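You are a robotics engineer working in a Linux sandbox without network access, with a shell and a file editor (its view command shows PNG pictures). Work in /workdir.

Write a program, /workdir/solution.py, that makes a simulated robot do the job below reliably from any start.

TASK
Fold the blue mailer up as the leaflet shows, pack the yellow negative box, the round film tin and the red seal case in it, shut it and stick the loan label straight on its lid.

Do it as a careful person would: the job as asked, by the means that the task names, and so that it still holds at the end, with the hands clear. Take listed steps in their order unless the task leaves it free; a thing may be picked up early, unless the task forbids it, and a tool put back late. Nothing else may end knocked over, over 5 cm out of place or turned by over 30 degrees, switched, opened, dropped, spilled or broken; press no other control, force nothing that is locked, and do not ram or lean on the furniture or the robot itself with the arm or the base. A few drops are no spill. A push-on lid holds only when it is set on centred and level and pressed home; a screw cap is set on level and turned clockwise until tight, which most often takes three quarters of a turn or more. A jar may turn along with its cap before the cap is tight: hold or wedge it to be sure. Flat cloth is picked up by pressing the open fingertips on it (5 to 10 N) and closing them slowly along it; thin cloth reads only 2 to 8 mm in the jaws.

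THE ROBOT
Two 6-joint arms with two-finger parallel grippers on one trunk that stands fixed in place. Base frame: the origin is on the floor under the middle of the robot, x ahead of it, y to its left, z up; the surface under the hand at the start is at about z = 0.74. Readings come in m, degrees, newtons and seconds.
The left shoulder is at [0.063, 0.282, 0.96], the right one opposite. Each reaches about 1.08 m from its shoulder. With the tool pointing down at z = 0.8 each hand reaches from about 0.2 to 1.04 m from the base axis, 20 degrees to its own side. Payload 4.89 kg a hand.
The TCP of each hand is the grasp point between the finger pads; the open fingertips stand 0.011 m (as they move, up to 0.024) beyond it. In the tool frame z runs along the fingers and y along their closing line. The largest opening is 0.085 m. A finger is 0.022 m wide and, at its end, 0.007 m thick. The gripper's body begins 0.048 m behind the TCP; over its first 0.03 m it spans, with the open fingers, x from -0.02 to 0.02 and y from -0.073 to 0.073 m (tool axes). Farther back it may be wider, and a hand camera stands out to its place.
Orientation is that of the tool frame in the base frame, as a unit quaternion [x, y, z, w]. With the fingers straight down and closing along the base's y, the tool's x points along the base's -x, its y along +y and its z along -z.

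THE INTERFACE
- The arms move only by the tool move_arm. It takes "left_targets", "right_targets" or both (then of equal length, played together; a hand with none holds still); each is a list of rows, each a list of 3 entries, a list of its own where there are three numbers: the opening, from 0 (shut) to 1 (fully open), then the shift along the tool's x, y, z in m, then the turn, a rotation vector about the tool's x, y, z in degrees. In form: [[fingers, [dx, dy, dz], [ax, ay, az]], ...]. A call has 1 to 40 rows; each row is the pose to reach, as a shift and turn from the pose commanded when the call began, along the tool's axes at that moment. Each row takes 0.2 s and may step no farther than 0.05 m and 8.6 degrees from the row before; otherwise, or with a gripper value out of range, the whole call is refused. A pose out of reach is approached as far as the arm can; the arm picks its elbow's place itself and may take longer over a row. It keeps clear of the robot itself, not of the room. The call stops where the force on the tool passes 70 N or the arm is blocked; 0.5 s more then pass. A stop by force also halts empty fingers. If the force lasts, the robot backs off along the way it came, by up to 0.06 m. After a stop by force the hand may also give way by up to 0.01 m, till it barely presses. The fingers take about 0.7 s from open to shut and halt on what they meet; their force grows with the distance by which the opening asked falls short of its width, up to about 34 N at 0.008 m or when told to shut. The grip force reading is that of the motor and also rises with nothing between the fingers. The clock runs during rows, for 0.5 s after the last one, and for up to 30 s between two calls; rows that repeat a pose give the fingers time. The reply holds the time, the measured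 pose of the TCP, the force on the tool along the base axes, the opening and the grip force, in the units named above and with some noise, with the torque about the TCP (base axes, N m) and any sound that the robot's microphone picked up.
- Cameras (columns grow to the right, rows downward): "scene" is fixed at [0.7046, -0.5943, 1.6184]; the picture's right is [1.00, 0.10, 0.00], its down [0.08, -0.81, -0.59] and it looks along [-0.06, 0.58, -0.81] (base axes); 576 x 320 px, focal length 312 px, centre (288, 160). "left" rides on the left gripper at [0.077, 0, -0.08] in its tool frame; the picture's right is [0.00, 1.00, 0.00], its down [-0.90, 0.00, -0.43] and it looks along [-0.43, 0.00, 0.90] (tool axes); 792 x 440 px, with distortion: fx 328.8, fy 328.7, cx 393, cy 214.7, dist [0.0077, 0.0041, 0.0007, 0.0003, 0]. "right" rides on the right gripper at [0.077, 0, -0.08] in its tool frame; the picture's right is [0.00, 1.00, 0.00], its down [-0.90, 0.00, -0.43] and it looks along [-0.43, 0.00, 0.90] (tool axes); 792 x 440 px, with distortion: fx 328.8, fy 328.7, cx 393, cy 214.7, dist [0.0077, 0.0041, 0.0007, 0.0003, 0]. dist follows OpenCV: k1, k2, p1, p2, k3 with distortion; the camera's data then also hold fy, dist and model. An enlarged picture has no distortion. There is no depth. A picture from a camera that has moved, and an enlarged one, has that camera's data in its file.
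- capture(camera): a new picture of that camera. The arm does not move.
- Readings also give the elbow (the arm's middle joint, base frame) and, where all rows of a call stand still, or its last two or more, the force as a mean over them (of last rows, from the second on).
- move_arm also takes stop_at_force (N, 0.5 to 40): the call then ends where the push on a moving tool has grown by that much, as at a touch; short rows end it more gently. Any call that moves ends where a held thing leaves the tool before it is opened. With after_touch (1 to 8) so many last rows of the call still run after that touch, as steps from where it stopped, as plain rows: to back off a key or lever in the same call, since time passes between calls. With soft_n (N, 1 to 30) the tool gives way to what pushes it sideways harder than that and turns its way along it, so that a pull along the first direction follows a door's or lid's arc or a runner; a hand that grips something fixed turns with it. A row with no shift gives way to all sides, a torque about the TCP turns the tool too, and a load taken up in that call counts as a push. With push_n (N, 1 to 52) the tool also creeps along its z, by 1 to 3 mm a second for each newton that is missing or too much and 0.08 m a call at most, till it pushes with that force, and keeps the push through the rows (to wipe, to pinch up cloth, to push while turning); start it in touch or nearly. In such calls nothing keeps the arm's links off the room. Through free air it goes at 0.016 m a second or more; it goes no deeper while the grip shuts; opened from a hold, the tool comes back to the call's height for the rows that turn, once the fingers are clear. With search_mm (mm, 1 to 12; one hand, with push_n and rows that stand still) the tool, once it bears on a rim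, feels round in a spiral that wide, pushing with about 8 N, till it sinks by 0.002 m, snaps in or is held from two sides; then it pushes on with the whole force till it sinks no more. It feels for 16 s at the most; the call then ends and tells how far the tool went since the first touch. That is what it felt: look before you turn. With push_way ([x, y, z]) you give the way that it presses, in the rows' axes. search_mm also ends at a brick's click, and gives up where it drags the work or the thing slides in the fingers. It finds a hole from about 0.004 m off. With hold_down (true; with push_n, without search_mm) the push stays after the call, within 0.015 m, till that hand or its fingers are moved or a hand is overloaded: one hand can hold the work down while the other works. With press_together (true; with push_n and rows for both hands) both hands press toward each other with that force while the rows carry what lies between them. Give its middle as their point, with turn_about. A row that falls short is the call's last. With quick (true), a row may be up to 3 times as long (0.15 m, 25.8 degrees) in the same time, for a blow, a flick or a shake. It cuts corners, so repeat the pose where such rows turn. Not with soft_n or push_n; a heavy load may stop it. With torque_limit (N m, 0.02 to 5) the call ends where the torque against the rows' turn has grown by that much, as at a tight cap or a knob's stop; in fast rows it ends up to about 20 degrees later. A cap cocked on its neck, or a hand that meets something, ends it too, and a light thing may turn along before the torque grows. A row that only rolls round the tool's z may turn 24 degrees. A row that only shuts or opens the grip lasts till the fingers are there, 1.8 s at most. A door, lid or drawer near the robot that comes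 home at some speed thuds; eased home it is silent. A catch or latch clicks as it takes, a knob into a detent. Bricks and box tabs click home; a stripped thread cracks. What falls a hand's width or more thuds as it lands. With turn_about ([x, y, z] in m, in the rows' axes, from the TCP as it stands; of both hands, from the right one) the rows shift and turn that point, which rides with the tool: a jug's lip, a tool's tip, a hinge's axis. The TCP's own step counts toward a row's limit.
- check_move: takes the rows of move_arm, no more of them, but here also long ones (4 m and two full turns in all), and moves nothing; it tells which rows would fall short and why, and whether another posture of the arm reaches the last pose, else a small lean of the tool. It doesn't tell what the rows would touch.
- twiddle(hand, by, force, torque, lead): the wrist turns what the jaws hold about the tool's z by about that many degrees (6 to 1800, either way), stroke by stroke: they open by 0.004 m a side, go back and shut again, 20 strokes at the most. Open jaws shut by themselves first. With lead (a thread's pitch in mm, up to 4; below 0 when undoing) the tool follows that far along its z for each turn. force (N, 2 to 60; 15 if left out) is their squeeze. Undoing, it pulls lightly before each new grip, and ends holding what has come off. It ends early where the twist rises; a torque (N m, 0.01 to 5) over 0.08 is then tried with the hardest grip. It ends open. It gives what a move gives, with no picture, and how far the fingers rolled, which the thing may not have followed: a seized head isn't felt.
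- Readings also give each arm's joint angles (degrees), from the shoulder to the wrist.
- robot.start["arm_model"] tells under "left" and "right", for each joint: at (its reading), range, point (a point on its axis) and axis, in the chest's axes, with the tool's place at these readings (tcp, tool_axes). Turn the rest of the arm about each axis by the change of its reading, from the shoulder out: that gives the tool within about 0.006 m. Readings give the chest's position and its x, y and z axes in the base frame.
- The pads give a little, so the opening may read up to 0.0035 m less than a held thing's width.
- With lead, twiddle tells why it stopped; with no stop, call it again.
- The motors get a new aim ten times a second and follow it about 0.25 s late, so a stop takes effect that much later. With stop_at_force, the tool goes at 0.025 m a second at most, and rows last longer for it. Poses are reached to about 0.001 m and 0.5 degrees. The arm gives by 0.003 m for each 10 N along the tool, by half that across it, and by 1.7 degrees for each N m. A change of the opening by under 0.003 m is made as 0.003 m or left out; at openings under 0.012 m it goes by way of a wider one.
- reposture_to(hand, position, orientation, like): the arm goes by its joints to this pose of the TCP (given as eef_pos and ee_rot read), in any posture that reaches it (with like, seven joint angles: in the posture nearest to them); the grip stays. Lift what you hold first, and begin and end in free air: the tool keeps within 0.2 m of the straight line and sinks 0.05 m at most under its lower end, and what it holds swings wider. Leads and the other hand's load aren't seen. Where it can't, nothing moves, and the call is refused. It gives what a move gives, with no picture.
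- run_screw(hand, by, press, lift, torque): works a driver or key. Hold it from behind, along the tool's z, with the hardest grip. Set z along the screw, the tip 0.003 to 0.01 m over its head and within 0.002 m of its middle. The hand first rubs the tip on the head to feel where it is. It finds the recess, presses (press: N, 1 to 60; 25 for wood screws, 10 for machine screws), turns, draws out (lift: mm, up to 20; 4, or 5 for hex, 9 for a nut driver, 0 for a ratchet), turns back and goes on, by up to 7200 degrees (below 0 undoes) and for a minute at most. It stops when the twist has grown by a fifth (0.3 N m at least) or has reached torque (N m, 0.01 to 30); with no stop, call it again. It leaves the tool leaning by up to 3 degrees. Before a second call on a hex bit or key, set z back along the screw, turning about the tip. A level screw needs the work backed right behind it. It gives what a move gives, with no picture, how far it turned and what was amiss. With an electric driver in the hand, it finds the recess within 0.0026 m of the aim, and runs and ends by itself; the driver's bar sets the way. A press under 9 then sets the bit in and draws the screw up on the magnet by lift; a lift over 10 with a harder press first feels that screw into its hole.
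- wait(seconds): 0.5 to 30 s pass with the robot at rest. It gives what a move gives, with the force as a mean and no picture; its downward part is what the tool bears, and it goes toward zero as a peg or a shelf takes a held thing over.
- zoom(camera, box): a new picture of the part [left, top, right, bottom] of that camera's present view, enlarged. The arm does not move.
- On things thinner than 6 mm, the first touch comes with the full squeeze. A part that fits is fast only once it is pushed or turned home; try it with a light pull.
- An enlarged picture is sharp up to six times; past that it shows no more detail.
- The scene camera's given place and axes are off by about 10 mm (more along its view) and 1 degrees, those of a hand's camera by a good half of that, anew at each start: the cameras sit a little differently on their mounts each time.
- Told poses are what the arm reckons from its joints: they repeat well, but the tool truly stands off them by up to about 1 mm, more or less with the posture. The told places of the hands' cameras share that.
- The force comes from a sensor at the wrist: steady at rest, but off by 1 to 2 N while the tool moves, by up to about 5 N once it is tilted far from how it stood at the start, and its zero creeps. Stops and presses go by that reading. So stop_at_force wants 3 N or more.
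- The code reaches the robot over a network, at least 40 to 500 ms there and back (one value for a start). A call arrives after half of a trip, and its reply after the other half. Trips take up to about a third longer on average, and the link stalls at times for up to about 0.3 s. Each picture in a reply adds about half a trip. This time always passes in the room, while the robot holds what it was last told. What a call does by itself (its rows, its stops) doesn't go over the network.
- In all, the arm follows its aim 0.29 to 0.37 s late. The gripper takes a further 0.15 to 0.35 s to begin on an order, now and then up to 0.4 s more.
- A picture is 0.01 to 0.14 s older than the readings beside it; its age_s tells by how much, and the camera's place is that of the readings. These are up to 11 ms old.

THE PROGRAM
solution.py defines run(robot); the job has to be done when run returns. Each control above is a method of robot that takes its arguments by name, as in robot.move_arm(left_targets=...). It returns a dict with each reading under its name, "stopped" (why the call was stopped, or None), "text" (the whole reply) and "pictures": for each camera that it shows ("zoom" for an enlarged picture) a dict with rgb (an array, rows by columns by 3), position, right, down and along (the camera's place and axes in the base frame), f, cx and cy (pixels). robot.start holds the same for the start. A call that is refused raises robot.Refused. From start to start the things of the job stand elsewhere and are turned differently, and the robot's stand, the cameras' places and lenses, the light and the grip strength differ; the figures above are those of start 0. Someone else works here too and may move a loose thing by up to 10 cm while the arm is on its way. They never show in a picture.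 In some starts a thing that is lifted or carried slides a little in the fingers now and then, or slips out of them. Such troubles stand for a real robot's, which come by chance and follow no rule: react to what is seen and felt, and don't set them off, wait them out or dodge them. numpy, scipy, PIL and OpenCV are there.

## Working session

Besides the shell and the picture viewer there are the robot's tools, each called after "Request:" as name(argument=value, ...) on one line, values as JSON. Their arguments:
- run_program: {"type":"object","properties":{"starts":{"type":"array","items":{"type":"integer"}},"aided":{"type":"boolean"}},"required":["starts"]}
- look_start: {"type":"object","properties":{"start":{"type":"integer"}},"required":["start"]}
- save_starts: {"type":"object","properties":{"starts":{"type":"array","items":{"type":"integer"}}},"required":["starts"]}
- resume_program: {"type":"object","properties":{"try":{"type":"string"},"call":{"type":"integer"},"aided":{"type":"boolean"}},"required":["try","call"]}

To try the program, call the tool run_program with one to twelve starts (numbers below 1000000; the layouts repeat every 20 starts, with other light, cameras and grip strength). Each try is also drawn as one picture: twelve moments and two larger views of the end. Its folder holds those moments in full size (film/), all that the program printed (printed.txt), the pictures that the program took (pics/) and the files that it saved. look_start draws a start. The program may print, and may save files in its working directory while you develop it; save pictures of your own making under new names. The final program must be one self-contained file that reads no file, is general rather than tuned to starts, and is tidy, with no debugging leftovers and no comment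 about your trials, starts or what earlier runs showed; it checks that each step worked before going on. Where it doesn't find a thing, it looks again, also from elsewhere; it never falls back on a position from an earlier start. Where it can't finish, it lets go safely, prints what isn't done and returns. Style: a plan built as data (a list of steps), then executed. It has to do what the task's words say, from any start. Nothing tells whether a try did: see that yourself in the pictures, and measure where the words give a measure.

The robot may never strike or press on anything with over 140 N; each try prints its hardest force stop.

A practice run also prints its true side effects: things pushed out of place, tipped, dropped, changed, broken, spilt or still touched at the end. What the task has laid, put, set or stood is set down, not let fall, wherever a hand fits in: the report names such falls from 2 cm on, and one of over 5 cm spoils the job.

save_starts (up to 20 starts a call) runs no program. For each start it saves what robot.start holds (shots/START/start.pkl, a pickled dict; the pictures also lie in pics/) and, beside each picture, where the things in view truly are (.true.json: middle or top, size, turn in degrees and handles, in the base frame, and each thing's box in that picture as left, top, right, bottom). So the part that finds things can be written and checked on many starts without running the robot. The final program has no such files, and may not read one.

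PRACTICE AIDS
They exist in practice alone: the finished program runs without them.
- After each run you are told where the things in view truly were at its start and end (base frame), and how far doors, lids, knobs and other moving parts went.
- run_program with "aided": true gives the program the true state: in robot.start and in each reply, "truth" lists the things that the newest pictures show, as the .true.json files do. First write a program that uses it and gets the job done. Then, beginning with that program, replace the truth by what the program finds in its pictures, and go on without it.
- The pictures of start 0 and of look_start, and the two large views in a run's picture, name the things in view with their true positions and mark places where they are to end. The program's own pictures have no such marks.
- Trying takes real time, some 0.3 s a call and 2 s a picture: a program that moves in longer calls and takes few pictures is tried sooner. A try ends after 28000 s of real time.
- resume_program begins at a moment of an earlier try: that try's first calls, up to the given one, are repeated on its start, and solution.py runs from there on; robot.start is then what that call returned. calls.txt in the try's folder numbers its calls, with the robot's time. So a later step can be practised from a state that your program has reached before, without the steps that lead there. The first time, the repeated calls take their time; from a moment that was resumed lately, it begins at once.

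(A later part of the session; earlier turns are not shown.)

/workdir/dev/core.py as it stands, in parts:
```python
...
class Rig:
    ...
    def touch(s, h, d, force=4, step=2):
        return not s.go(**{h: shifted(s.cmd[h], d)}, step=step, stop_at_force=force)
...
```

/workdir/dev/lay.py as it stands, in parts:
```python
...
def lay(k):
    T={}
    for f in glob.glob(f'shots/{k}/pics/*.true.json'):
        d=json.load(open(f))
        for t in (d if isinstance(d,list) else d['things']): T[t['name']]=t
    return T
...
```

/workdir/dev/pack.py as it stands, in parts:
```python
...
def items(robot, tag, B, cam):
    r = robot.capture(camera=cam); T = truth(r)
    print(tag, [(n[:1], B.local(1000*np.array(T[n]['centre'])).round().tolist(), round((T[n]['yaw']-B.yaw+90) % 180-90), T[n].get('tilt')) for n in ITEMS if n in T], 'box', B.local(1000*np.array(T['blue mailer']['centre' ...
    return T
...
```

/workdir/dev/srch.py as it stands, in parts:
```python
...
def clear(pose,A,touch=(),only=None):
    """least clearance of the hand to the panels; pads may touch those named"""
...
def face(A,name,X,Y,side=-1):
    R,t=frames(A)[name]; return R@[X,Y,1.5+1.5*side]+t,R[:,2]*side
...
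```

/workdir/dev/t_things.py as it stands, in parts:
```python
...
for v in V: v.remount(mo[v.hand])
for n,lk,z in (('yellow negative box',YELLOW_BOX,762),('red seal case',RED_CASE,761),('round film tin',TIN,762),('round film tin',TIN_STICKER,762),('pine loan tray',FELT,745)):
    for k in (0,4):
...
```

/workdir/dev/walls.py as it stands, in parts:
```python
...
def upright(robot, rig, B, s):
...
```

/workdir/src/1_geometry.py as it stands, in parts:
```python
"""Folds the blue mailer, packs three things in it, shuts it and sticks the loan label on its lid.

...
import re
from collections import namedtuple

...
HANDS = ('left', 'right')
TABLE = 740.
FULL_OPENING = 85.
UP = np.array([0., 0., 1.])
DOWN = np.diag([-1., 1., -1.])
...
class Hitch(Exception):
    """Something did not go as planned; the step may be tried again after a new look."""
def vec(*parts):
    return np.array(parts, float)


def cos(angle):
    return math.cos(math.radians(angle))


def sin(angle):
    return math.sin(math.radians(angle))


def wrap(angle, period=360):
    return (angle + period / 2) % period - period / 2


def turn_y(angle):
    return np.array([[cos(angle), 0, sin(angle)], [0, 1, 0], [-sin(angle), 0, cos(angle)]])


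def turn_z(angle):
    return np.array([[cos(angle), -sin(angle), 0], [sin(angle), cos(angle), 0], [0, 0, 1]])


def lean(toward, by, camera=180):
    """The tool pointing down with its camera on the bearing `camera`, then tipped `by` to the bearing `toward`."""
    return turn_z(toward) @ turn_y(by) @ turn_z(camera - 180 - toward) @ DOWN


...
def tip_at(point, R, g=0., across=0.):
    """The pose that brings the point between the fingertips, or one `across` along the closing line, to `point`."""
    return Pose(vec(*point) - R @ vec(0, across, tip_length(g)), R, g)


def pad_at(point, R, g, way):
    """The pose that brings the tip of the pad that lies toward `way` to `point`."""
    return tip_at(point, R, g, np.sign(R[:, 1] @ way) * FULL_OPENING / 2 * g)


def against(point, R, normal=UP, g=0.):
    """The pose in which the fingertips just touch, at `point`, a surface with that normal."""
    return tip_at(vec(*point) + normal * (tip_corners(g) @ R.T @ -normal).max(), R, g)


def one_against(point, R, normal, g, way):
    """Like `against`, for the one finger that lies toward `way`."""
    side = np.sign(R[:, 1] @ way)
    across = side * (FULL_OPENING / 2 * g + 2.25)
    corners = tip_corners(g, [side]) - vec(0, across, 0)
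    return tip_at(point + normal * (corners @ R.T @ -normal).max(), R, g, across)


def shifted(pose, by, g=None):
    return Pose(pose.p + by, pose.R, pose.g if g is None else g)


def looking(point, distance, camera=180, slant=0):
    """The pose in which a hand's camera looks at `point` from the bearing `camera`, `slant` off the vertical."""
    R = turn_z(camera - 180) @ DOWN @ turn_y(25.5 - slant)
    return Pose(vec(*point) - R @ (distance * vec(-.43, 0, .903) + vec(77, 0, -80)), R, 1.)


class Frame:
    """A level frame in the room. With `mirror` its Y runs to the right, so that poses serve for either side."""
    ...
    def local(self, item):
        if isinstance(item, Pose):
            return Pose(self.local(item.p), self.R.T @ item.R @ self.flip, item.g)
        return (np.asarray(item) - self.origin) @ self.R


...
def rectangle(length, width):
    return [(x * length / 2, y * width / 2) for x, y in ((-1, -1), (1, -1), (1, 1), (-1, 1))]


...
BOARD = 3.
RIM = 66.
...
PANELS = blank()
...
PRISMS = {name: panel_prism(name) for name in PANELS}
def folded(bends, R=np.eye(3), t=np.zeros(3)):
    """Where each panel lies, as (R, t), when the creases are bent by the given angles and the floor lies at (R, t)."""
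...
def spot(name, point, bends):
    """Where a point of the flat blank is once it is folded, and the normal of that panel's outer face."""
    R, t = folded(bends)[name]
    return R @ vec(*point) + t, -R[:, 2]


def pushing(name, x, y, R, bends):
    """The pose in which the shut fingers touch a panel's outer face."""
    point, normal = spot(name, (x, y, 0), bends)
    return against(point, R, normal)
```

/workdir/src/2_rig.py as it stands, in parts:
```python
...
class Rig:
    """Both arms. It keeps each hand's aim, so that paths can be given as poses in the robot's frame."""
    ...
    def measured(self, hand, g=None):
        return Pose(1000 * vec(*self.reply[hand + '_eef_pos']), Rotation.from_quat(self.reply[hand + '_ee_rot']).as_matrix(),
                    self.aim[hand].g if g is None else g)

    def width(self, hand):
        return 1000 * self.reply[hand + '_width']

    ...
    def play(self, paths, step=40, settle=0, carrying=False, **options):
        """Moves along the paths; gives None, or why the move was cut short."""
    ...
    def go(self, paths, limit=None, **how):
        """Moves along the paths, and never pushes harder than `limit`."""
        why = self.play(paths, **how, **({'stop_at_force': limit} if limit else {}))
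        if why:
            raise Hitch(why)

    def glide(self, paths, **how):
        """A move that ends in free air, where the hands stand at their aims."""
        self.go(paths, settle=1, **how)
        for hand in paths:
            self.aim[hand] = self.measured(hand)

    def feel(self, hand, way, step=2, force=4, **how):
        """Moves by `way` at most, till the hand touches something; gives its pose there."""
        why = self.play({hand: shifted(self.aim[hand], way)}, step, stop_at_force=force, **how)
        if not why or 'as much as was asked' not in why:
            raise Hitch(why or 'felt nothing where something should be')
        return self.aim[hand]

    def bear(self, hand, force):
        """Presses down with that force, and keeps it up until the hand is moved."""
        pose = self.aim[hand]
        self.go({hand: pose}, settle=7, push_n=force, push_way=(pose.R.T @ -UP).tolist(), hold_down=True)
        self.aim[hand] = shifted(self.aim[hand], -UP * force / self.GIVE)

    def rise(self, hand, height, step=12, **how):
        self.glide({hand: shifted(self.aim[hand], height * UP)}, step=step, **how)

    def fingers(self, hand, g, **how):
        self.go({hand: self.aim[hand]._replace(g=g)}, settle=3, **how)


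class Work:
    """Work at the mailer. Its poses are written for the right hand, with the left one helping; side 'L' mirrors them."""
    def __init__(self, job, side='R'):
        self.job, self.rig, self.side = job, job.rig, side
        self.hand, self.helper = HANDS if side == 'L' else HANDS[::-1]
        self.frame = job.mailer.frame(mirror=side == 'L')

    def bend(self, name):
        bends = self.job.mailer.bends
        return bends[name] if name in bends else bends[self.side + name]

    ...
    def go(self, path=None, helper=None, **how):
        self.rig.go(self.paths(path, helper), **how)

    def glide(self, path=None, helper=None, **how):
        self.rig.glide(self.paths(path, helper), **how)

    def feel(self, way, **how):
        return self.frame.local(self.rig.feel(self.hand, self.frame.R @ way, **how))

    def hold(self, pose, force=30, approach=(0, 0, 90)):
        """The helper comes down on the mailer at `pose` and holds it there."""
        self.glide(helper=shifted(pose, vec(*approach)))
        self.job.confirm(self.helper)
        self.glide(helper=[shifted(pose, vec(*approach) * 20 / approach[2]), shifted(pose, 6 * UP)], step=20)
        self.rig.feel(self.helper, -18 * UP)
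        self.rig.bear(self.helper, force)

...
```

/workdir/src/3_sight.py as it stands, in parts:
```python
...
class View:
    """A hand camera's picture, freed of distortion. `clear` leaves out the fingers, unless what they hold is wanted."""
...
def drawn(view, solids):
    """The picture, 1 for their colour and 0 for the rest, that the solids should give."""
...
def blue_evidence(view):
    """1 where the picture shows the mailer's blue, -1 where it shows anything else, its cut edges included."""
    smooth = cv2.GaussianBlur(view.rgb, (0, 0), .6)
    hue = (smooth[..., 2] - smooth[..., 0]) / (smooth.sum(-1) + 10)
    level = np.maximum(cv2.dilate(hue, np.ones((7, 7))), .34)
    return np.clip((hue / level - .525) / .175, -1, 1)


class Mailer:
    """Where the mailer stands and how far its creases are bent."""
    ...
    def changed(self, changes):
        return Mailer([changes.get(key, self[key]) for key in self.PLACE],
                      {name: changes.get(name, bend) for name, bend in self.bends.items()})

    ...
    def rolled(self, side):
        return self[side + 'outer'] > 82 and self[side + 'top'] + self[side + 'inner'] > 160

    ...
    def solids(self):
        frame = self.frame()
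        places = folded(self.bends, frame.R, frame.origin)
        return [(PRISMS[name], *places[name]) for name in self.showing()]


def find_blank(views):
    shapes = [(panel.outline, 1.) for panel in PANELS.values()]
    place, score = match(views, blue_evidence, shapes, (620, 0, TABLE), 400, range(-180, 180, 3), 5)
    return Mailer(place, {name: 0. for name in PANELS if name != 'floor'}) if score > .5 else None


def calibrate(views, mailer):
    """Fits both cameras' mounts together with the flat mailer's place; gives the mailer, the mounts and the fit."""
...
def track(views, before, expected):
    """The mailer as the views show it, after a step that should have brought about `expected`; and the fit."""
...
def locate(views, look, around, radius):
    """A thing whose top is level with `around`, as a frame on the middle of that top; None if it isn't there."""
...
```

```bash
cd /workdir; cat > src/4_job.py <<'EOF'
# ------------------------------------------------------------------------------------------- what is known of the job

PARKED = looking((-20, 0, 60), 440, 270, 38)
LOOKOUTS = ((640, 330), (760, 300), (500, 330), (640, 480), (640, 80))


class Job:
    """The arms, the cameras and all that they have found."""

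    def __init__(self, robot):
        self.robot, self.rig = robot, Rig(robot)
        self.mounts = {hand: np.zeros(6) for hand in HANDS}
        self.mailer = self.tray = self.feeder = self.depth = None
        self.views, self.finished = [], set()

    def view(self, hand, holding=False):
        picture = self.robot.capture(camera=hand)['pictures'][hand]
        return View(hand, picture, self.rig.width(hand) / FULL_OPENING, self.mounts[hand], holding)

    def park(self):
        """Both hands go up beside the mailer, from where their cameras see all of it."""
        x, y, yaw = self.mailer.place
        self.rig.glide({hand: Frame(x, y, np.clip(yaw, -15, 15), mirror=hand == 'left')(PARKED) for hand in HANDS})

    def look(self, expected):
        """Finds the mailer anew, after a step that should have left its place and creases as in `expected`."""
        for _ in range(2):
            self.park()
            self.views = [self.view(hand) for hand in HANDS]
            before = self.mailer
            self.mailer, fit = track(self.views, before, expected)
            if fit >= GOOD_FIT and np.linalg.norm(self.mailer.place - before.place) < 150:
                return
        raise Hitch('the mailer is not to be made out')

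    def confirm(self, hand):
        """Makes sure, on the way to the mailer, that it still stands where it was seen."""
        view = self.view(hand)
        expected = cv2.dilate(drawn(view, self.mailer.solids()), np.ones((41, 41))) > 0
        seen = (blue_evidence(view) > .5) & view.clear
        if (seen & ~expected).sum() > .04 * seen.sum() + 1500:
            raise Hitch('the mailer has been moved')

    def search(self, hand, finder, height, last=None):
        """Looks for a thing where it was last seen and then all over that hand's side, and then from straight above."""
        sign = 1 if hand == 'left' else -1
        spots = [(x, sign * y) for x, y in LOOKOUTS]
        for x, y in ([last.origin[:2]] if last else []) + spots:
            found = Frame(x, y, 0, height)
            for distance, radius in ((430, 260), (330, 60)):
                self.rig.glide({hand: looking(found.origin, distance, 180 - 50 * sign, 8)})
                found = finder([self.view(hand)], found.origin, radius)
                if not found:
                    break
            else:
                return found
        raise Hitch('a thing is not to be found')

    def obstacles(self):
        """What stands beside the mailer, as (frame, middle, half size, height)."""
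        return [(self.tray, vec(0, 0), vec(76, 126), 24), (self.feeder, vec(24, 0), vec(70, 60), 76)]

    def retreat(self):
        """Lets go of the mailer and lifts the hands clear."""
        for hand in HANDS:
            if self.rig.width(hand) > 1.5 and self.rig.grip(hand) > 5:
                self.rig.play({hand: self.rig.aim[hand]._replace(g=min(1., self.rig.width(hand) / FULL_OPENING + .2))}, settle=4)
        for hand in HANDS:
            pose = self.rig.measured(hand)
            if pose.p[2] < TABLE + 250:
                back = shifted(pose, -25 * pose.R[:, 2])
                self.rig.play({hand: [back, shifted(back, (TABLE + 275 - back.p[2]) * UP)]}, step=15)


def survey(job, attempt):
    """Finds the flat mailer, the tray and the label, and checks the cameras' mounts against the mailer's outline."""
    job.mounts = {hand: np.zeros(6) for hand in HANDS}
    x = (640, 520, 760)[attempt % 3]
    job.rig.glide({'left': looking((x, 210, TABLE), 500, 180, 5), 'right': looking((x, -210, TABLE), 500, 180, 5)})
    views = [job.view(hand) for hand in HANDS]
    job.mailer = find_blank(views)
    if not job.mailer:
        raise Hitch('the mailer is not to be found')
    job.park()
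    mailer, mounts, fit = calibrate(views + [job.view(hand) for hand in HANDS], job.mailer)
    if fit < .7:
        job.mailer = None
        raise Hitch('the pictures of the mailer disagree')
    job.mailer, job.mounts = mailer, mounts
    job.tray = job.search('left', lambda views, *where: locate(views, FELT, *where), TABLE + 5)
    job.feeder = job.search('right', locate_label, FEEDER_TOP)
    ends = mailer.frame()(low_points(mailer))[:, 0]
    job.depth = min(ends.min(), job.tray(np.c_[rectangle(150, 250), np.zeros(4)])[:, 0].min()), ends.max()
    job.finished.add('survey')


# ------------------------------------------------------------------------------------------------------- making room

# What a step needs: the points that the hands sweep, the farthest point they work at, and the least and greatest x.
Room = namedtuple('Room', 'swept farthest xs')
ARM_BASES = np.array([(60, 420), (60, -420)])
REACH = 890
ON_FLOOR = against((-8, 55, BOARD), lean(90, 20, 90))


def low_points(mailer):
    places = folded(mailer.bends)
    points = np.vstack([PRISMS[name].marks[::2] @ places[name][0].T + places[name][1] for name in PANELS])
    flat = np.unique(np.round(points[points[:, 2] < 85] / 20), axis=0, return_index=True)[1]
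    corners = np.vstack([PRISMS[name].corners @ places[name][0].T + places[name][1] for name in PANELS])
    points = np.vstack([points[points[:, 2] < 85][flat], corners[(corners[:, 2] < 85)][::1]])
    return points[np.linalg.norm(points[:, :2], axis=1) > 100]


def set_out(places, points):
    """The x and y in the room of points of the mailer's frame, for each of many places of the mailer."""
    turn = np.radians(places[:, 2:])
    return (places[:, :1] + np.cos(turn) * points[:, 0] - np.sin(turn) * points[:, 1],
            places[:, 1:2] + np.sin(turn) * points[:, 0] + np.cos(turn) * points[:, 1])


def clearance(job, places, points):
    least = np.full(len(places), 100.)
    for frame, middle, half, height in job.obstacles():
        x, y = set_out(places, points[points[:, 2] < height + 8])
        x, y = x - frame.origin[0], y - frame.origin[1]
        along = abs(x * cos(frame.yaw) + y * sin(frame.yaw) - middle[0]) - half[0]
        across = abs(y * cos(frame.yaw) - x * sin(frame.yaw) - middle[1]) - half[1]
        gaps = np.hypot(along.clip(0), across.clip(0)) + np.maximum(along, across).clip(None, 0)
        least = np.minimum(least, gaps.min(1, initial=100))
    return least


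def shortfall(job, places, room, margin):
    """By how much the mailer at these places lacks what a step needs, with `margin` to spare."""
    points = np.vstack([low_points(job.mailer), np.reshape(room.swept, (-1, 3))])
    x, y = set_out(places, np.array([*rectangle(123, 217), room.farthest]))
    reach = np.hypot(x[:, 4:] - ARM_BASES[:, 0], y[:, 4:] - ARM_BASES[:, 1]).min(1)
    lacks = (3 - clearance(job, places, points), job.depth[0] - 10 - x[:, :4].min(1), x[:, 4] - job.depth[1] - 50,
             reach - REACH, room.xs[0] - places[:, 0], places[:, 0] - room.xs[1], 4 * (abs(places[:, 2]) - 15))
    return sum((lack + margin).clip(0) for lack in lacks)


def best_place(job, rooms):
    """A place that the mailer can be dragged straight to, which suits the first of `rooms` and if possible the later ones."""
    now = job.mailer.place
    places = np.stack(np.meshgrid(np.arange(440, 700, 8.), np.arange(-220, 240, 5.), np.arange(-12, 13, 3.)), -1).reshape(-1, 3)
    cost = 20 * shortfall(job, places, rooms[0], 4) + 3 * shortfall(job, places, rooms[0], 14)
    cost += abs(places[:, 2]) + .05 * abs(places[:, 0] - 580) + .03 * np.linalg.norm(places - now, axis=1)
    order = np.argsort(cost)[:3000]
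    places, cost = places[order], cost[order]
    for room in rooms[1:]:
        cost += np.minimum(shortfall(job, places, room, 6), 25)
    points = low_points(job.mailer)
    free = min(clearance(job, now[None], points)[0], 5)
    for share in np.linspace(.1, 1, 10):
        cost += 30 * (free - clearance(job, now + share * (places - now), points)).clip(0)
    return places[cost.argmin()]


def drag(job, goal):
    """Slides the mailer over the table under two fingers."""
    rig, start = job.rig, job.mailer.place
    pose = shifted(ON_FLOOR, (RIM - BOARD) * UP * (job.mailer['lid'] > 80))
    heights = dict.fromkeys(HANDS, 0.)

    def both(places, *offsets):
        return {hand: [Frame(*place, mirror=hand == 'right')(shifted(pose, vec(*offset) + heights[hand] * UP))
                       for place in places for offset in offsets] for hand in HANDS}
    rig.glide(both([start], (-25, 25, 90)))
    job.confirm('left')
    rig.glide(both([start], (-5, 5, 20), (0, 0, 6)), step=20)
    for hand in HANDS:
        heights[hand] = rig.feel(hand, -14 * UP).p[2] - TABLE - pose.p[2]
    rig.go(both([start], (0, 0, -4)), settle=1)
    rig.go(both(np.linspace(start, goal, 9)[1:], (0, 0, -4)), step=10, settle=1)
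    rig.glide(both([goal], (0, 0, 12), (-25, 25, 90)), step=20)


def make_room(job, rooms):
    for _ in range(4):
        if not shortfall(job, job.mailer.place[None], rooms[0], 0)[0]:
            return
        goal = best_place(job, rooms)
        if np.linalg.norm(goal - job.mailer.place) < 5:
            return
        drag(job, goal)
        job.look(dict(zip(Mailer.PLACE, goal)))


EOF
cat > src/5_steps.py <<'EOF'
# ------------------------------------------------------------------------------------------------ folding the walls

BESIDE = tip_at((-40, -210, 160), DOWN)
GENTLE = 35
SQUARE = {'front': 86, 'back': 86}


def catch_edge(work, pose, out, level=None):
    """Brings a finger, just off the table, against a panel's free edge. `pose` is where that should be and `out` points
    away from the edge. The height is felt on the table, or at the pose `level`. Gives the pose at the touch."""
    near = shifted(pose, 8 * out)
    probe = level or near
    work.glide([shifted(probe, 40 * UP), shifted(probe, 6 * UP)], step=25)
    height = work.feel(-12 * UP).p[2] - probe.p[2] + .5
    if level:
        work.go([shifted(level, 20 * UP), shifted(near, 20 * UP), shifted(near, 6 * UP)], step=25)
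    work.go(shifted(near, height * UP), step=3, settle=1)
    return work.feel(-18 * out, step=1)


def pry(work, name, pose, out, edge, preload, level=None):
    """Lifts a flat panel's edge by friction till it stays up, and gets the fingertip below it; gives the pose there."""
    if work.bend(name) > 20:
        work.glide([shifted(pose, 8 * out + 90 * UP), shifted(pose, 8 * out + 5 * UP)], step=25)
        return pose
    pose = catch_edge(work, pose, out, level)
    if work.bend(name) < 8:
        work.go([shifted(pose, edge(angle, preload)) for angle in (0, 0, 2, 4, *range(6, 40, 3))], step=3, settle=1)
        work.glide([shifted(pose, edge(39) + 14 * out), shifted(pose, 8 * out + 25 * UP), shifted(pose, 8 * out + .5 * UP)], step=15)
        pose = shifted(work.feel(-22 * out, step=1.5), 2 * out)
    return pose


def nearer_side(job):
    return 'L' if job.mailer.frame()(vec(300, 0, 0))[1] > 20 else 'R'


def raise_lid(work):
    """Stands the flap up, pinches it and swings the lid and the back wall up by it."""
    y, out, R = -40, vec(1, 0, 0), lean(0, 4, 270)
    bends = {name: work.bend(name) for name in ('back', 'lid', 'flap')}

    def edge(angle, preload=0):
        return spot('flap', (300 - preload, y, 0), {'flap': angle})[0] - vec(300, y, 0)

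    def pinching(back, g=0., lid=0):
        R = lean(180, max(0, back - 60) * .55, 270)
        return tip_at(spot('lid', (244, y, BOARD / 2), {'back': back, 'lid': lid})[0] - 26 * R[:, 2], R, g)
    if sum(bends.values()) < 40:
        pose = pry(work, 'flap', pad_at((300, y, 0), R, 1., out), out, edge, 7)
        work.go([shifted(pose, edge(angle) - vec(3 * (angle < 70), 0, 10 + .4 * max(0, angle - 45)))
                 for angle in (12, 18, 24, 30, 37, 45, 55, 65, 75, 82, 90)], step=6)
        work.go([shifted(pinching(0, g), (BOARD / 2 - FULL_OPENING / 2 * g) * out) for g in (.8, .6, .4, .2)], step=5)
        start = 0
    else:
        start, around = bends['back'], pinching(bends['back'], 1., bends['lid'])
        work.glide([shifted(around, 80 * UP), around], step=20)
    work.go(pinching(start), step=5, settle=4)
    if work.rig.width(work.hand) < 1.5:
        raise Hitch('the flap is not between the fingers')
    work.go([pinching(back) for back in (10, 20, 35, 50, 65, 80, 95, 105, 115) if back > start], step=12, settle=1, carrying=True)
    work.go([pinching(back) for back in (100, 85, 70, 55)], step=20)
    work.go(pinching(55, .7), settle=3)
    work.glide([shifted(pinching(55, .7), 50 * UP), tip_at((215, y, 230), lean(0, 0, 225))])


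def fold_back(job, attempt):
    """Card springs back, so the wall is pressed far past upright."""
    work = Work(job, nearer_side(job))
    work.hold(against((-40, 0, BOARD), lean(170, 32, 90)))
    if work.bend('back') < 35:
        raise_lid(work)
    else:
        work.glide([tip_at((130, -240, 270), DOWN), tip_at((240, -200, 250), DOWN)])
    work.glide([tip_at((240, -50, 230), DOWN), tip_at((235, -50, 150), DOWN)])
    work.go([pushing('back', 61.5 + r, -55, lean(0, by), {'back': angle}) for angle, r, by in (
        (55, 185, 5), (75, 175, 15), (90, 160, 25), (97, 120, 30), (102, 80, 30), (105, 52, 30), (115, 50, 30), (130, 48, 30),
        (140, 48, 25), (150, 50, 25), (160, 52, 25), (168 + 2 * attempt, 52, 25))], step=10, settle=1, limit=GENTLE)
    work.go([pushing('back', 110, -40, lean(0, 30), {'back': angle}) for angle in (140, 120, 100)]
            + [tip_at((130, -100, 80), lean(0, 15))], step=12)
    work.glide([tip_at((150, -230, 130), DOWN), tip_at((20, -240, 200), DOWN)])
    work.release()


def fold_front(job, attempt):
    work = Work(job)
    y, out = -32, vec(-1, 0, 0)

    def edge(angle, preload=0):
        return spot('front', (-124.3 + preload, y, 0), {'front': angle})[0] - vec(-124.3, y, 0)

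    def pressing(angle, y=-75, by=25):
        return pushing('front', -113, y, lean(215, by, 200), {'front': angle})
    work.hold(against((27, -10, BOARD), lean(108, 30, 165)))
    work.go([BESIDE, tip_at((-100, -110, 110), DOWN)])
    pose = pry(work, 'front', against((-124.3, y, 0), DOWN, out), out, edge, 11, against((-52, -80, BOARD), DOWN))
    work.go([shifted(pose, edge(angle) - 4 * out - 10 * UP) for angle in (12, 18, 24, 30, 37, 45, 55, 65)], step=6)
    work.go([pressing(80, -45, 10), pressing(100, -60, 20)] + [pressing(angle) for angle in (120, 135, 148, 158, 167 + attempt)],
            step=8, settle=1, limit=GENTLE)
    work.go([pressing(angle) for angle in (150, 130, 110, 90, 70)], step=12)
    work.glide([tip_at((-110, -120, 100), DOWN), BESIDE])
    work.release()


def fold_ears(side, job, attempt):
    work = Work(job, side)

    def front_ear(angle):
        return pushing('Rfront ear', -80, -150, DOWN, {**SQUARE, 'Rfront ear': angle})
    work.hold(ON_FLOOR)
    work.go(BESIDE)
    if work.bend('front ear') < EAR_IN:
        work.glide([shifted(front_ear(-50), 70 * UP), front_ear(-50)], step=25)
        work.go([front_ear(angle) for angle in (-15, 15, 45, 70, 90, 110, 130, 145, 160, 175)], step=10, settle=1, limit=GENTLE)
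        work.go([front_ear(angle) for angle in (150, 120, 90, 60)] + [shifted(front_ear(60), 70 * UP)], step=15)
    if work.bend('back ear') < EAR_IN:
        sweep = [pushing('Rback ear', 86, -150, lean(*tilt), {**SQUARE, 'Rback ear': angle}) for angle, *tilt in (
            (-40, 290, 36, 285), (-15, 285, 36, 280), (15, 268, 35, 265), (45, 240, 30, 215), (70, 225, 26, 205),
            (90, 215, 24, 200), (110, 208, 25, 195), (130, 200, 26, 190), (145, 195, 28, 190), (160, 195, 30, 190),
            (175, 195, 30, 190))]
        work.glide([shifted(sweep[0], vec(-60, -50, 70)), shifted(sweep[0], vec(0, -40, 25)), sweep[0]], step=25)
        work.go(sweep[1:], step=10, settle=1, limit=GENTLE)
        work.go([sweep[8], sweep[6], sweep[4], shifted(sweep[4], vec(-20, -40, 70))], step=15)
    work.glide(BESIDE)
    work.release()


def square_walls(job, attempt):
    """Folding the ears tips the front and back walls outward; the side walls only close over them if they stand."""
    work = Work(job)

    def front(angle):
        return pushing('front', -115, -50, DOWN, {'front': angle})

    def back(angle, r, by):
        return pushing('back', 61.5 + r, -55, lean(0, by), {'back': angle})
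    work.hold(ON_FLOOR)
    if work.bend('front') < UPRIGHT + 1:
        work.glide([BESIDE, shifted(front(60), 70 * UP), front(60)], step=30)
        work.go([front(85), front(96 + 2 * attempt)], step=6, settle=1, limit=12)
        work.go([front(60), shifted(front(60), 70 * UP), BESIDE], step=20)
    if work.bend('back') < UPRIGHT + 1 or work.bend('lid') < -6:
        work.glide([tip_at((40, -245, 220), DOWN), tip_at((230, -220, 220), DOWN), tip_at((235, -55, 200), DOWN), back(50, 185, 5)])
        work.go([back(60, 175, 10), back(72, 160, 20), back(82, 140, 25), back(88, 120, 25), back(97 + 2 * attempt, 110, 25)],
                step=8, settle=1, limit=14)
        work.glide([back(70, 110, 25), tip_at((170, -240, 150), DOWN), tip_at((20, -245, 180), DOWN)], step=30)
    work.release()


def roll_side(side, job, attempt):
    """Stands the outer wall up, rolls the inner one over the ears, and presses its tabs into the floor's slots."""
    work = Work(job, side)
    rig, out, rest = work.rig, vec(0, -1, 0), vec(0, -240, 0)

    def edge(outer, inner, preload=0):
        return spot('Rinner', rest - preload * out, {'Router': outer, 'Rtop': inner / 2, 'Rinner': inner / 2})[0] - rest

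    def rolling(outer, inner, g, x, by):
        point, normal = spot('Rinner', (x, -220, 0), {'Router': outer, 'Rtop': .3 * inner, 'Rinner': .7 * inner})
        return one_against(point, lean(180, by), normal, g, -out)

    def astride(g, z):
        return tip_at((15, -111 + FULL_OPENING / 2 * max(g, .14), z), lean(180, 35), g)
    work.hold(ON_FLOOR)
    work.go(BESIDE._replace(g=1.))
    if work.bend('outer') + work.bend('top') + work.bend('inner') < 14:
        pose = catch_edge(work, pad_at(rest, lean(270, 4), 1., out), out)
        work.go([shifted(pose, edge(0, angle, 7 + attempt)) for angle in (0, 0, 2, 4, 6, 9, 12, *range(15, 66, 5))], step=3, settle=1)
        work.glide([shifted(pose, edge(0, 65) + 20 * out), shifted(pose, 80 * UP)], step=20)
    under = tip_at(rest + 10 * out, DOWN)
    work.glide([shifted(under, 3 * out + 90 * UP), shifted(under, 3 * out + 90 * UP), shifted(under, 3 * out + 6 * UP)], step=20)
    work.go([shifted(under, edge(*angles) - 20 * UP) for angles in ((0, 26), (0, 30), (2, 42), (6, 52), (12, 55), (20, 55), (30, 55))]
            + [rolling(*stage) for stage in ((45, 55, 0, 4, 8), (60, 55, 0, 9, 16), (75, 55, .35, 14, 26), (90, 55, .7, 15, 35),
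                                             (90, 80, .7, 15, 35), (90, 100, .7, 15, 35), (90, 120, .7, 15, 35))], step=8, settle=1)
    work.release()
    for g, z in ((.55, 44), (.45, 36), (.35, 30), (.25, 26), (.16, 24), (.115, 20)):
        work.go(astride(g, z), step=5, settle=2)
    rig.clicked = False
    for z in range(13, -10, -3):
        if not rig.clicked:
            work.go(astride(.115, z), step=2, settle=1)
    work.go(astride(.115, 13))
    work.go(astride(.115, 13)._replace(g=.3), settle=3)
    work.glide([shifted(astride(.115, 13), 90 * UP, .3), BESIDE], step=25)
    if rig.clicked:
        job.finished.add(side + 'tabs')


EAR_IN = 72
UPRIGHT = 83.5

# ----------------------------------------------------------------------------------------------------------- packing

# `spot` is where a thing is set down; from there it is slid along to `end`, where the hand has no room.
Item = namedtuple('Item', 'name look packed_look width height spot end')
ITEMS = (Item('yellow negative box', YELLOW_BOX, YELLOW_BOX, 48, 17, (1.5, -30), -66),
         Item('round film tin', TIN, TIN_STICKER, 56, 17, (24, 30), 63),
         Item('red seal case', RED_CASE, RED_CASE, 46, 16, (-8, 2), None))
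GRIP = lean(180, 20)
CARRY = 88


def packed(job, item):
    """Where the thing lies in the mailer, as (x, y, yaw) in the mailer's frame, or None."""
    frame = job.mailer.frame()
    found = locate(job.views, item.packed_look, frame(vec(0, 50 * (item.look is TIN), BOARD + item.height)), 90 - 40 * (item.look is TIN))
    if found:
        x, y, _ = frame.local(found.origin)
        if abs(x) < 45 and abs(y) < 85:
            return vec(x, y, wrap(found.yaw - frame.yaw, 180))
    return None


def pick(job, item):
    """Takes the thing across its width and lifts it; gives the poses at which it was gripped and to which it was lifted."""
    rig = job.rig
    found = job.search('left', lambda views, *where: locate(views, item.look, *where), TABLE + 5 + item.height, job.tray)
    bearing = job.tray.yaw if item.look is TIN else found.yaw
    for _ in range(3):
        place = Frame(*found.origin[:2], wrap(bearing + 50, 180) - 50, TABLE + 5)
        grip = place(against((0, 0, 2.5), GRIP, g=item.width / FULL_OPENING))._replace(g=(item.width + 16) / FULL_OPENING)
        rig.glide({'left': shifted(grip, CARRY * UP)})
        found, before = locate([job.view('left', holding=True)], item.look, found.origin, 130), found
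        if not found:
            raise Hitch(f'the {item.name} is out of sight')
        if np.linalg.norm(found.origin - before.origin) < 6:
            break
        bearing = bearing if item.look is TIN else found.yaw
    rig.go({'left': shifted(grip, 30 * UP)}, step=20)
    rig.go({'left': grip}, step=5, limit=10)
    rig.fingers('left', (item.width - 9) / FULL_OPENING)
    if abs(rig.width('left') - item.width) > 4:
        raise Hitch(f'the {item.name} is not gripped right')
    rig.rise('left', CARRY, step=15, carrying=True)
    return rig.aim['left']


def set_down(rig, item, drop):
    """Lowers what the left hand holds till it rests, about `drop` further down; gives how much higher than that it was."""
    start = rig.aim['left'].p[2]
    rig.go({'left': shifted(rig.aim['left'], -min(15, drop) * UP)}, step=10, carrying=True)
    return rig.feel('left', -(drop - 5) * UP, step=4, force=4.5, carrying=True).p[2] - (start - drop)


def let_go(rig, item):
    rig.go({'left': shifted(rig.aim['left'], .5 * UP, (item.width + 7) / FULL_OPENING)}, settle=3)
    rig.rise('left', CARRY, step=15)


def pack(item, job, attempt):
    rig, frame = job.rig, job.mailer.frame()
    lifted = pick(job, item)
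    over = frame(against((*item.spot, BOARD + 2.5 + CARRY), GRIP, g=item.width / FULL_OPENING))._replace(g=lifted.g)
    aside = shifted(over, frame.R @ vec(-20, 250 - item.spot[1], 0))
    try:
        rig.glide({'left': [aside, over]}, step=25, carrying=True)
        job.mailer, fit = track([job.view('right')], job.mailer, {})
        frame = job.mailer.frame()
        goal = frame(vec(*item.spot, BOARD + item.height + CARRY))
        held = locate([job.view('left', holding=True)], item.packed_look, goal, 30)
        if not held or np.linalg.norm(held.origin - goal) > 14:
            raise Hitch(f'the {item.name} has slipped, or the mailer has been moved')
        rig.glide({'left': shifted(rig.aim['left'], goal - held.origin)}, carrying=True)
        if set_down(rig, item, CARRY) > 8 + 12 * (attempt > 1):
            raise Hitch(f'the {item.name} does not reach the floor')
    except Hitch:
        if abs(rig.width('left') - item.width) < 4:
            rig.go({'left': [over, aside, lifted]}, step=20)
            set_down(rig, item, CARRY)
            let_go(rig, item)
        raise
    let_go(rig, item)
    rig.glide({'left': shifted(aside, 60 * UP)})


def slide(item, job, attempt):
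    """Pushes the thing to its end of the mailer with the shut fingers."""
    work = Work(job, 'L')
    x, y, _ = packed(job, item)
    way = np.sign(item.end)

    def behind(middle, z):
        return against((x, way * (item.width / 2 + 10) - middle, z), GRIP)
    start, end = y - 6 * way, item.end
    work.glide([tip_at((-20, -200, 160), GRIP), behind(start, 100)])
    work.go(behind(start, 30), step=20)
    work.go(behind(start, 7), step=5, limit=8)
    work.go([behind(end, 7), behind(end, 7), behind(end - 5 * way, 7)], step=6)
    work.glide([behind(end - 5 * way, 100), tip_at((-20, -200, 160), GRIP)], step=25)


# ---------------------------------------------------------------------------------------------------------- shutting

ON_RIM = tip_at((10, 114, RIM + 2), lean(90, 18, 90))


def fold_wing(side, job, attempt):
    """The lid's own crease is the weaker one, so the helper holds the lid by its flap and bears down on it."""
    work = Work(job, side)
    bends = {name: work.bend(name) for name in ('back', 'lid', 'flap')}
    R = lean(180, np.clip(sum(bends.values()) - 90, 0, 35), 90) @ turn_y(-20)
    pinch = tip_at(spot('flap', (276, 35, BOARD / 2), bends)[0], R)

    def off(distance):
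        return shifted(pinch, -distance * R[:, 2], .6)

    def wing(angle, toward):
        return pushing('Rwing', 195, -139, lean(toward, 30), {**bends, 'Rwing': angle})
    work.glide(tip_at((0, -235, 200), DOWN), [shifted(off(80), vec(0, 80, 0)), off(70)])
    job.confirm(work.hand)
    work.glide(helper=off(0), step=20)
    work.go(helper=pinch, settle=4)
    if work.rig.width(work.helper) < 1.5:
        raise Hitch('the flap is not between the fingers')
    work.rig.bear(work.helper, 20)
    work.glide([shifted(wing(-25, 300), vec(0, -50, 0)), wing(-25, 300)], step=25)
    work.go([wing(*stage) for stage in ((0, 300), (15, 300), (30, 300), (45, 295), (60, 285), (75, 270), (90, 250), (105, 230),
                                        (120, 215), (135, 205), (150, 195), (165, 190), (178, 190))], step=10, settle=1, limit=20)
    work.glide([wing(150, 195), wing(120, 215), wing(90, 250), wing(65, 270), tip_at((0, -235, 200), DOWN)], step=20)
    work.go(helper=pinch)
    work.go(helper=off(0), settle=3)
    work.glide(helper=[off(70), shifted(off(80), vec(0, 100, 0))], step=25)


def fold_flap(job, attempt):
    """Presses down on the flap's edge till its crease gives, and then on its face."""
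    work = Work(job)
    back, lid, flap = (work.bend(name) for name in ('back', 'lid', 'flap'))

    def edge(angle):
        return against(spot('flap', (300, 30, BOARD / 2), {'back': back, 'lid': lid, 'flap': angle})[0] + 1.5 * UP, DOWN)
    work.hold(ON_RIM, 30, (-30, 60, 80))
    work.glide([shifted(edge(flap), vec(-40, -100, 40)), shifted(edge(flap), 20 * UP), shifted(edge(flap), 5 * UP)], step=25)
    sweep = [edge(angle) for angle in np.linspace(flap, 80, 7)[1:]] + [
        pushing('flap', 244 + reach, 30, lean(200, by), {'back': back, 'lid': lid + more, 'flap': angle})
        for more, angle, reach, by in ((0, 92, 45, 5), (7, 102, 35, 10), (17, 110, 30, 15), (32, 114, 28, 20), (42, 116, 28, 24))]
    work.go(sweep, step=7, settle=1, limit=20)
    work.go(sweep[-2:3:-1], step=15)
    work.glide([shifted(sweep[4], 50 * UP), shifted(sweep[4], vec(-40, -120, 60))], step=25)
    work.release()


def shut_lid(job, attempt):
    """With one finger on the flap and one on the lid, steers the flap in behind the front wall; then presses the lid home."""
    work = Work(job)
    start = work.bend('lid')

    def steering(lid, flap, reach, opening=37):
        bends = {'back': 89, 'lid': lid, 'flap': flap}
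        point, (fold, normal) = spot('flap', (244 + reach, 0, 0), bends)[0], spot('lid', (244, 0, 0), bends)
        by = max(-10, lid - 91 + math.degrees(math.asin(min(1, (fold - point) @ normal / opening))))
        return pad_at(point, lean(180, by, 270), opening / FULL_OPENING, vec(-1, 0, 0))

    def pressing(lid, by, opening):
        return pad_at(spot('lid', (212, 0, 0), {'back': 89, 'lid': lid})[0], lean(180, by, 270), opening / FULL_OPENING, vec(1, 0, 0))
    work.hold(ON_RIM, 25, (-30, 60, 80))
    if start < 65:
        first = steering(start, work.bend('flap') - 4, 32)
        work.glide([shifted(first, vec(0, -100, 50)), shifted(first, 20 * UP), first], step=25)
        work.go([steering(max(lid, start), *rest) for lid, *rest in (
            (0, 95, 31), (5, 108, 30), (18, 110, 30), (30, 110, 30), (45, 110, 30), (58, 112, 29), (66, 112, 28), (72, 112, 26))],
            step=8, settle=1, limit=20)
        work.go([pressing(73, 22, 45), pressing(75, 10, 55)], step=5, settle=1, limit=20)
    else:
        work.glide(shifted(pressing(start, 0, 60), 40 * UP))
    work.go([pressing(80, 0, 60), pressing(86, -5, 60), pressing(95 + attempt, -5, 60)], step=5, settle=2, limit=20)
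    work.rig.rise(work.hand, 80)
    work.release()


# --------------------------------------------------------------------------------------------------------- labelling

LABEL_SPOT = vec(2, -18, RIM)
CORNER = vec(-28, -52, 0)
BOND = -15.3  # from here on the label sticks to its backing


def holding_label(offset, by, g=0.):
    return tip_at(CORNER + vec(*offset), lean(180, by, 270), g)


def peel(job):
    """Takes the label by a corner and rolls it up off its backing, which takes far less force than pulling."""
    rig = job.rig
    label = job.feeder = job.search('right', locate_label, FEEDER_TOP, job.feeder)
    rig.glide({'right': label(holding_label((-60, 0, 80), 45, .35))})
    again = locate([job.view('right', holding=True)], LABEL, label.origin, 40)
    if not again or np.linalg.norm(again.origin - label.origin) > 8:
        raise Hitch('the label has been moved')
    rig.glide({'right': label(holding_label((-42, 0, 3), 55, .35))}, step=25)
    rig.go({'right': label(holding_label((0, 0, 3), 55, .35))}, step=5, limit=8)
    rig.go({'right': label(holding_label((0, 0, 3), 55))}, settle=4)
    rig.go({'right': [label(holding_label((BOND - CORNER[0] - r * cos(angle), 0, r * sin(angle)), 90 - angle))
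                      for angle, r in ((40, 12.5), (60, 12.5), (80, 12.5), (80, 24))]}, step=3, limit=10)
    rig.go({'right': label(holding_label((10, 0, 45), 40))}, step=5, limit=10)
    rig.glide({'right': label(holding_label((3, 0, 85), 70))}, step=10)


def label_on_lid(job, views):
    """How far the label lies off its place on the lid, as (x, y, yaw) in the mailer's frame, or None."""
    frame = job.mailer.frame()
    found = locate(views, LABEL, frame(LABEL_SPOT), 60)
    return found and vec(*(frame.local(found.origin) - LABEL_SPOT)[:2], wrap(found.yaw - frame.yaw, 180))


def lay_label(job, attempt):
    """The label slides on the lid till it is pressed, so it is lined up by sight and only then tacked down."""
    rig = job.rig
    peel(job)
    frame = job.mailer.frame()
    rig.glide({'right': frame(holding_label(LABEL_SPOT + 85 * UP, 70)), 'left': frame(looking(LABEL_SPOT, 300, 90, 25))}, step=20)
    job.mailer, _ = track([job.view('left')], job.mailer, {})
    frame = job.mailer.frame()
    carrier = Frame(*frame(LABEL_SPOT)[:2], frame.yaw, TABLE + RIM)
    rig.glide({'right': [carrier(holding_label(z * UP, by)) for z, by in ((45, 70), (25, 70), (16, 63), (10, 55))]}, step=6)
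    for _ in range(4):
        error = label_on_lid(job, [job.view('left')])
        if error is None:
            raise Hitch('the label is not over the lid')
        if np.linalg.norm(error[:2]) < 3.5 and abs(error[2]) < 1:
            break
        middle = frame(LABEL_SPOT + vec(*error[:2], 0))
        origin = frame(LABEL_SPOT) + turn_z(-error[2]) @ (carrier.origin - middle)
        rig.go({'right': carrier(holding_label(22 * UP, 65))}, step=6)
        carrier = Frame(*origin[:2], carrier.yaw - error[2], TABLE + RIM)
        rig.glide({'right': [carrier(holding_label(z * UP, by)) for z, by in ((22, 65), (10, 55))]}, step=6)
    for x, y in ((13, 35), (23, -5)):
        tack = frame(against(LABEL_SPOT + vec(x, y, 0), lean(90, 25, 90)))
        rig.glide({'left': [shifted(tack, 35 * UP), shifted(tack, 8 * UP)]}, step=25)
        rig.feel('left', -18 * UP, force=8)
        if y > 0:
            rig.rise('left', 25)
    rig.bear('left', 10)
    rig.go({'right': carrier(holding_label(11 * UP, 55, .14))}, settle=3)
    rig.go({'right': [carrier(holding_label(offset, 55, .14)) for offset in ((-8, 0, 12), (-26, 0, 14), (-50, 0, 20))]}, step=5)
    rig.rise('left', 80)
    rig.glide({'right': carrier(holding_label((-50, -110, 130), 30))})


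def press_label(job, attempt):
    """Dabs the label down from its middle outward; strokes would drag the mailer along."""
    work = Work(job)
    error = label_on_lid(job, job.views)
    label = Frame(*(LABEL_SPOT[:2] + error[:2]), error[2], RIM)
    spots = sorted(((x, y) for x in np.linspace(-35, 35, 5) for y in np.linspace(-52, 52, 9)), key=lambda at: math.hypot(*at))
    middle = label(tip_at((0, 0, 0), DOWN))
    work.glide([shifted(middle, 70 * UP), shifted(middle, 8 * UP)], step=25)
    level = work.feel(-16 * UP).p[2] - middle.p[2]
    work.go([label(tip_at((*at, level + z), DOWN)) for at in spots for z in (12, 12, -4, -4, -4, 12)], step=40)
    work.rig.rise(work.hand, 80, step=25)
    job.finished.add('pressed')


EOF
cat > src/6_plan.py <<'EOF'
# -------------------------------------------------------------------------------------------------------------- plan

def sided(side, points):
    return [(x, y if side == 'R' else -y, z) for x, y, z in points]


def ear_room(side):
    return Room(sided(side, [(x, -250, 60) for x in (40, 90, 140)]), (230, 0), (500, 650))


def roll_room(side):
    return Room(sided(side, [(x, y, z) for x in (-16, 16) for y, z in ((-266, 0), (-312, 75))]), (150, 0), (500, 660))


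WALL_ROOM = Room([], (310, 0), (500, 650))
PACK_ROOM = Room([(x, 195, 0) for x in (-20, 30, 80, 130)], (150, 0), (500, 660))
LID_ROOM = Room([], (150, 0), (500, 660))
LABEL_ROOM = Room([], (70, 0), (570, 680))


def bent(**least):
    return lambda job: all(job.mailer[name] >= angle for name, angle in least.items())


def slid(item, job):
    place = packed(job, item)
    return place is not None and (place[1] - item.end) * np.sign(item.end) > -4


def label_straight(job):
    error = label_on_lid(job, job.views)
    return error is not None and abs(error[2]) < 5 and abs(error[0]) < 13 and abs(error[1]) < 22


# A step is tried till it is done; `expected` is how it should leave the creases.
Step = namedtuple('Step', 'name do done room expected')
PLAN = [
    Step('find the mailer, the tray and the label', survey, lambda job: 'survey' in job.finished, None, {}),
    Step('fold the back wall up', fold_back, bent(back=68), WALL_ROOM,
         {'back': 79, 'lid': -13, 'flap': 25, 'Lback ear': -25, 'Rback ear': -25}),
    Step('fold the front wall up', fold_front, bent(front=72), LID_ROOM, {'front': 85, 'Lfront ear': -30, 'Rfront ear': -30}),
    *(Step(f'fold the {name} ears in', partial(fold_ears, side), bent(**{side + 'front ear': EAR_IN, side + 'back ear': EAR_IN}),
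           ear_room(side), {'front': 80, 'back': 75, side + 'front ear': 88, side + 'back ear': 86})
      for name, side in (('right', 'R'), ('left', 'L'))),
    Step('stand the front and back walls upright', square_walls, bent(front=UPRIGHT, back=UPRIGHT, lid=-8), LID_ROOM,
         {'front': 86, 'back': 85, 'lid': 2}),
    *(Step(f'roll the {name} wall in', partial(roll_side, side), lambda job, side=side: side + 'tabs' in job.finished and job.mailer.rolled(side),
           roll_room(side), {'front': 88, 'back': 88, side + 'outer': 90, side + 'top': 88, side + 'inner': 92})
      for name, side in (('left', 'L'), ('right', 'R'))),
    *(step for item in ITEMS for step in (
        Step(f'pack the {item.name}', partial(pack, item), lambda job, item=item: packed(job, item) is not None, PACK_ROOM, {}),
        Step(f'slide the {item.name} to its end', partial(slide, item), partial(slid, item), None, {}))[:2 if item.end else 1]),
    *(Step(f'fold the {name} wing in', partial(fold_wing, side), bent(**{side + 'wing': 82}), None, {side + 'wing': 90, 'lid': 0})
      for name, side in (('right', 'R'), ('left', 'L'))),
    Step('fold the flap in', fold_flap, bent(flap=52), None, {'lid': 2, 'flap': 64}),
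    Step('shut the lid', shut_lid, bent(lid=86), None, {'lid': 91, 'flap': 89}),
    Step('lay the label on the lid', lay_label, lambda job: label_on_lid(job, job.views) is not None, LABEL_ROOM, {}),
    Step('press the label on', press_label, lambda job: 'pressed' in job.finished and label_straight(job), None, {}),
]
TRIES = 4


def carry_out(job, step, later):
    """Tries a step till a look shows that it is done; gives whether it is."""
    for attempt in range(TRIES):
        if step.done(job):
            return True
        try:
            if step.room:
                make_room(job, [step.room] + [other.room for other in later if other.room][:3])
            step.do(job, attempt)
        except (Hitch, job.robot.Refused) as hitch:
            print(f'Hitch in "{step.name}": {hitch}')
            job.retreat()
        if job.mailer:
            job.look(step.expected)
    return step.done(job)


def run(robot):
    job = Job(robot)
    for k, step in enumerate(PLAN):
        try:
            done = carry_out(job, step, PLAN[k + 1:])
        except (Hitch, robot.Refused) as hitch:
            print(f'Gave up: {hitch}')
            job.retreat()
            done = False
        if not done:
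            print('Not done: ' + '; '.join(step.name for step in PLAN[k:]))
            return
    print('All done.')
EOF
sed -i 's/^from collections import namedtuple$/from collections import namedtuple\nfrom functools import partial/' src/1_geometry.py
python3 - <<'EOF'
s=open('/workdir/src/2_rig.py').read()
a=s.index("    def hold(self, pose")
s=s[:a]+'''    def hold(self, pose, force=30, approach=(-25, 25, 90)):
        """The helper comes down on the mailer at `pose` and holds it there."""
        self.way_out = [shifted(pose, 12 * UP), shifted(pose, vec(*approach))]
        self.glide(helper=self.way_out[1])
        self.job.confirm(self.helper)
        self.glide(helper=[shifted(pose, vec(*approach) * 20 / approach[2]), shifted(pose, 6 * UP)], step=20)
        self.rig.feel(self.helper, -18 * UP)
        self.rig.bear(self.helper, force)

    def release(self):
        self.glide(helper=self.way_out, step=15)


'''
s=s.replace("""        self.frame = job.mailer.frame(mirror=side == 'L')
""","""        self.frame, self.way_out = job.mailer.frame(mirror=side == 'L'), None
""")
open('/workdir/src/2_rig.py','w').write(s)
EOF
cat > dev/t_plan.py <<'EOF'
import sys,glob,time,json
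exec(''.join(open(f).read() for f in sorted(glob.glob('src/[1-6]_*.py'))))
np.set_printoptions(precision=0,suppress=True,linewidth=200)
def lay(k):
    T={}
    for f in glob.glob(f'shots/{k}/pics/*.true.json'):
        d=json.load(open(f))
        for t in (d if isinstance(d,list) else d['things']): T[t['name']]=t
    return T
for k in range(20):
    T=lay(k); job=Job.__new__(Job); c=lambda n:np.array(T[n]['centre'][:2])*1000
    job.mailer=Mailer([*c('blue mailer'),T['blue mailer']['yaw']+90],{n:0. for n in PANELS if n!='floor'})
    n='pine loan tray' if 'pine loan tray' in T else next((n for n in ('round film tin','red seal case','yellow negative box') if n in T),None)
    if n is None: print(k,'no tray'); continue
    job.tray=Frame(*c(n),T[n]['yaw']); job.feeder=Frame(*c('loan label'),T['loan label']['yaw']+90)
    ends=job.mailer.frame()(low_points(job.mailer))[:,0]; job.depth=min(ends.min(),job.tray(np.c_[rectangle(150,250),np.zeros(4)])[:,0].min()),ends.max()
    out=[]; t=time.time()
    for i,s in enumerate(PLAN[1:],1):
        if s.room and shortfall(job,job.mailer.place[None],s.room,0)[0]:
            g=best_place(job,[s.room]+[o.room for o in PLAN[i+1:] if o.room][:3]); now=job.mailer.place; P=low_points(job.mailer)
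            pc=clearance(job,np.linspace(now,g,20),P).min(); job.mailer=Mailer(g,job.mailer.bends)
            out.append('%s %s path %.0f lack %.0f/%.0f'%(s.name.split()[2][:5]+s.name.split()[-2][:4],g,pc,shortfall(job,g[None],s.room,0)[0],shortfall(job,g[None],s.room,8)[0]))
        job.mailer=job.mailer.changed(s.expected)
    print(k,np.array(job.depth),' | '.join(out),'%.0fs'%(time.time()-t))
EOF
python3 dev/t_plan.py
```

```text
0 [461. 930.] backwall [528. -20.   0.] path 21 lack 0/0 | leftwall [544. -45.   0.] path 18 lack 0/0 | labelthe [584. -45.   0.] path 100 lack 0/0 16s
1 [507. 983.] backwall [584.  55.  12.] path 3 lack 0/4 8s
2 [393. 858.] backwall [520. -90.   0.] path 18 lack 0/0 | rightears [ 512. -190.  -12.] path 13 lack 0/0 | labelthe [ 584. -190.    0.] path 13 lack 0/0 16s
3 [324. 776.] backwall [512.  55.  -9.] path 18 lack 0/0 | leftwall [520.  35.  -3.] path 18 lack 0/0 | labelthe [584.  35.   0.] path 100 lack 0/0 16s
4 [439. 910.] backwall [536. -35.   0.] path 14 lack 0/0 | rightwall [576.  10.   0.] path 46 lack 0/0 11s
5 [517. 980.] backwall [576. 100.   0.] path 9 lack 0/6 8s
6 [515. 958.] backwall [ 576. -110.    0.] path 16 lack 0/0 8s
7 [449. 920.] backwall [560. -90.   0.] path 37 lack 0/0 | labelthe [584. -90.   0.] path 100 lack 0/0 11s
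8 [378. 845.] backwall [520. -10.   0.] path 29 lack 0/0 | labelthe [584. -10.   0.] path 100 lack 0/0 11s
9 [369. 847.] backwall [544. -60.   0.] path 2 lack 0/0 | rightwall [576.  10.   0.] path 19 lack 0/0 11s
10 [488. 929.] backwall [552.  70.   0.] path 17 lack 0/0 | labelthe [584.  70.   0.] path 100 lack 0/0 11s
11 [376. 848.] backwall [520.  20. -12.] path 2 lack 0/0 | rightears [536.  70.  -6.] path 6 lack 0/0 | labelthe [584.  70.   0.] path 100 lack 0/0 16s
12 [317. 762.] backwall [504.   5. -12.] path 15 lack 0/7 | leftwall [520. -15.  -6.] path 18 lack 0/0 | labelthe [584. -15.   0.] path 100 lack 0/0 15s
13 [496. 963.] backwall [ 568. -110.    0.] path 27 lack 0/0 | rightears [576. -35.   0.] path 28 lack 0/0 12s
14 [345. 822.] backwall [ 544. -110.    0.] path 7 lack 0/0 | rightwall [576. -70.   0.] path 52 lack 0/0 11s
15 [420. 875.] leftwall [632. -85.   6.] path 4 lack 0/0 5s
16 [528. 990.] backwall [ 592. -160.    0.] path 16 lack 0/0 7s
17 [503. 955.] backwall [ 576. -100.   -3.] path 5 lack 0/0 | rightears [576. -30.   0.] path 28 lack 0/0 11s
18 [376. 833.] labelthe [584. 105.   0.] path 100 lack 0/0 3s
19 [523. 968.] backwall [600.  90.  12.] path 15 lack 0/6 | rightwall [592. 130.   0.] path 38 lack 0/0 9s
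```

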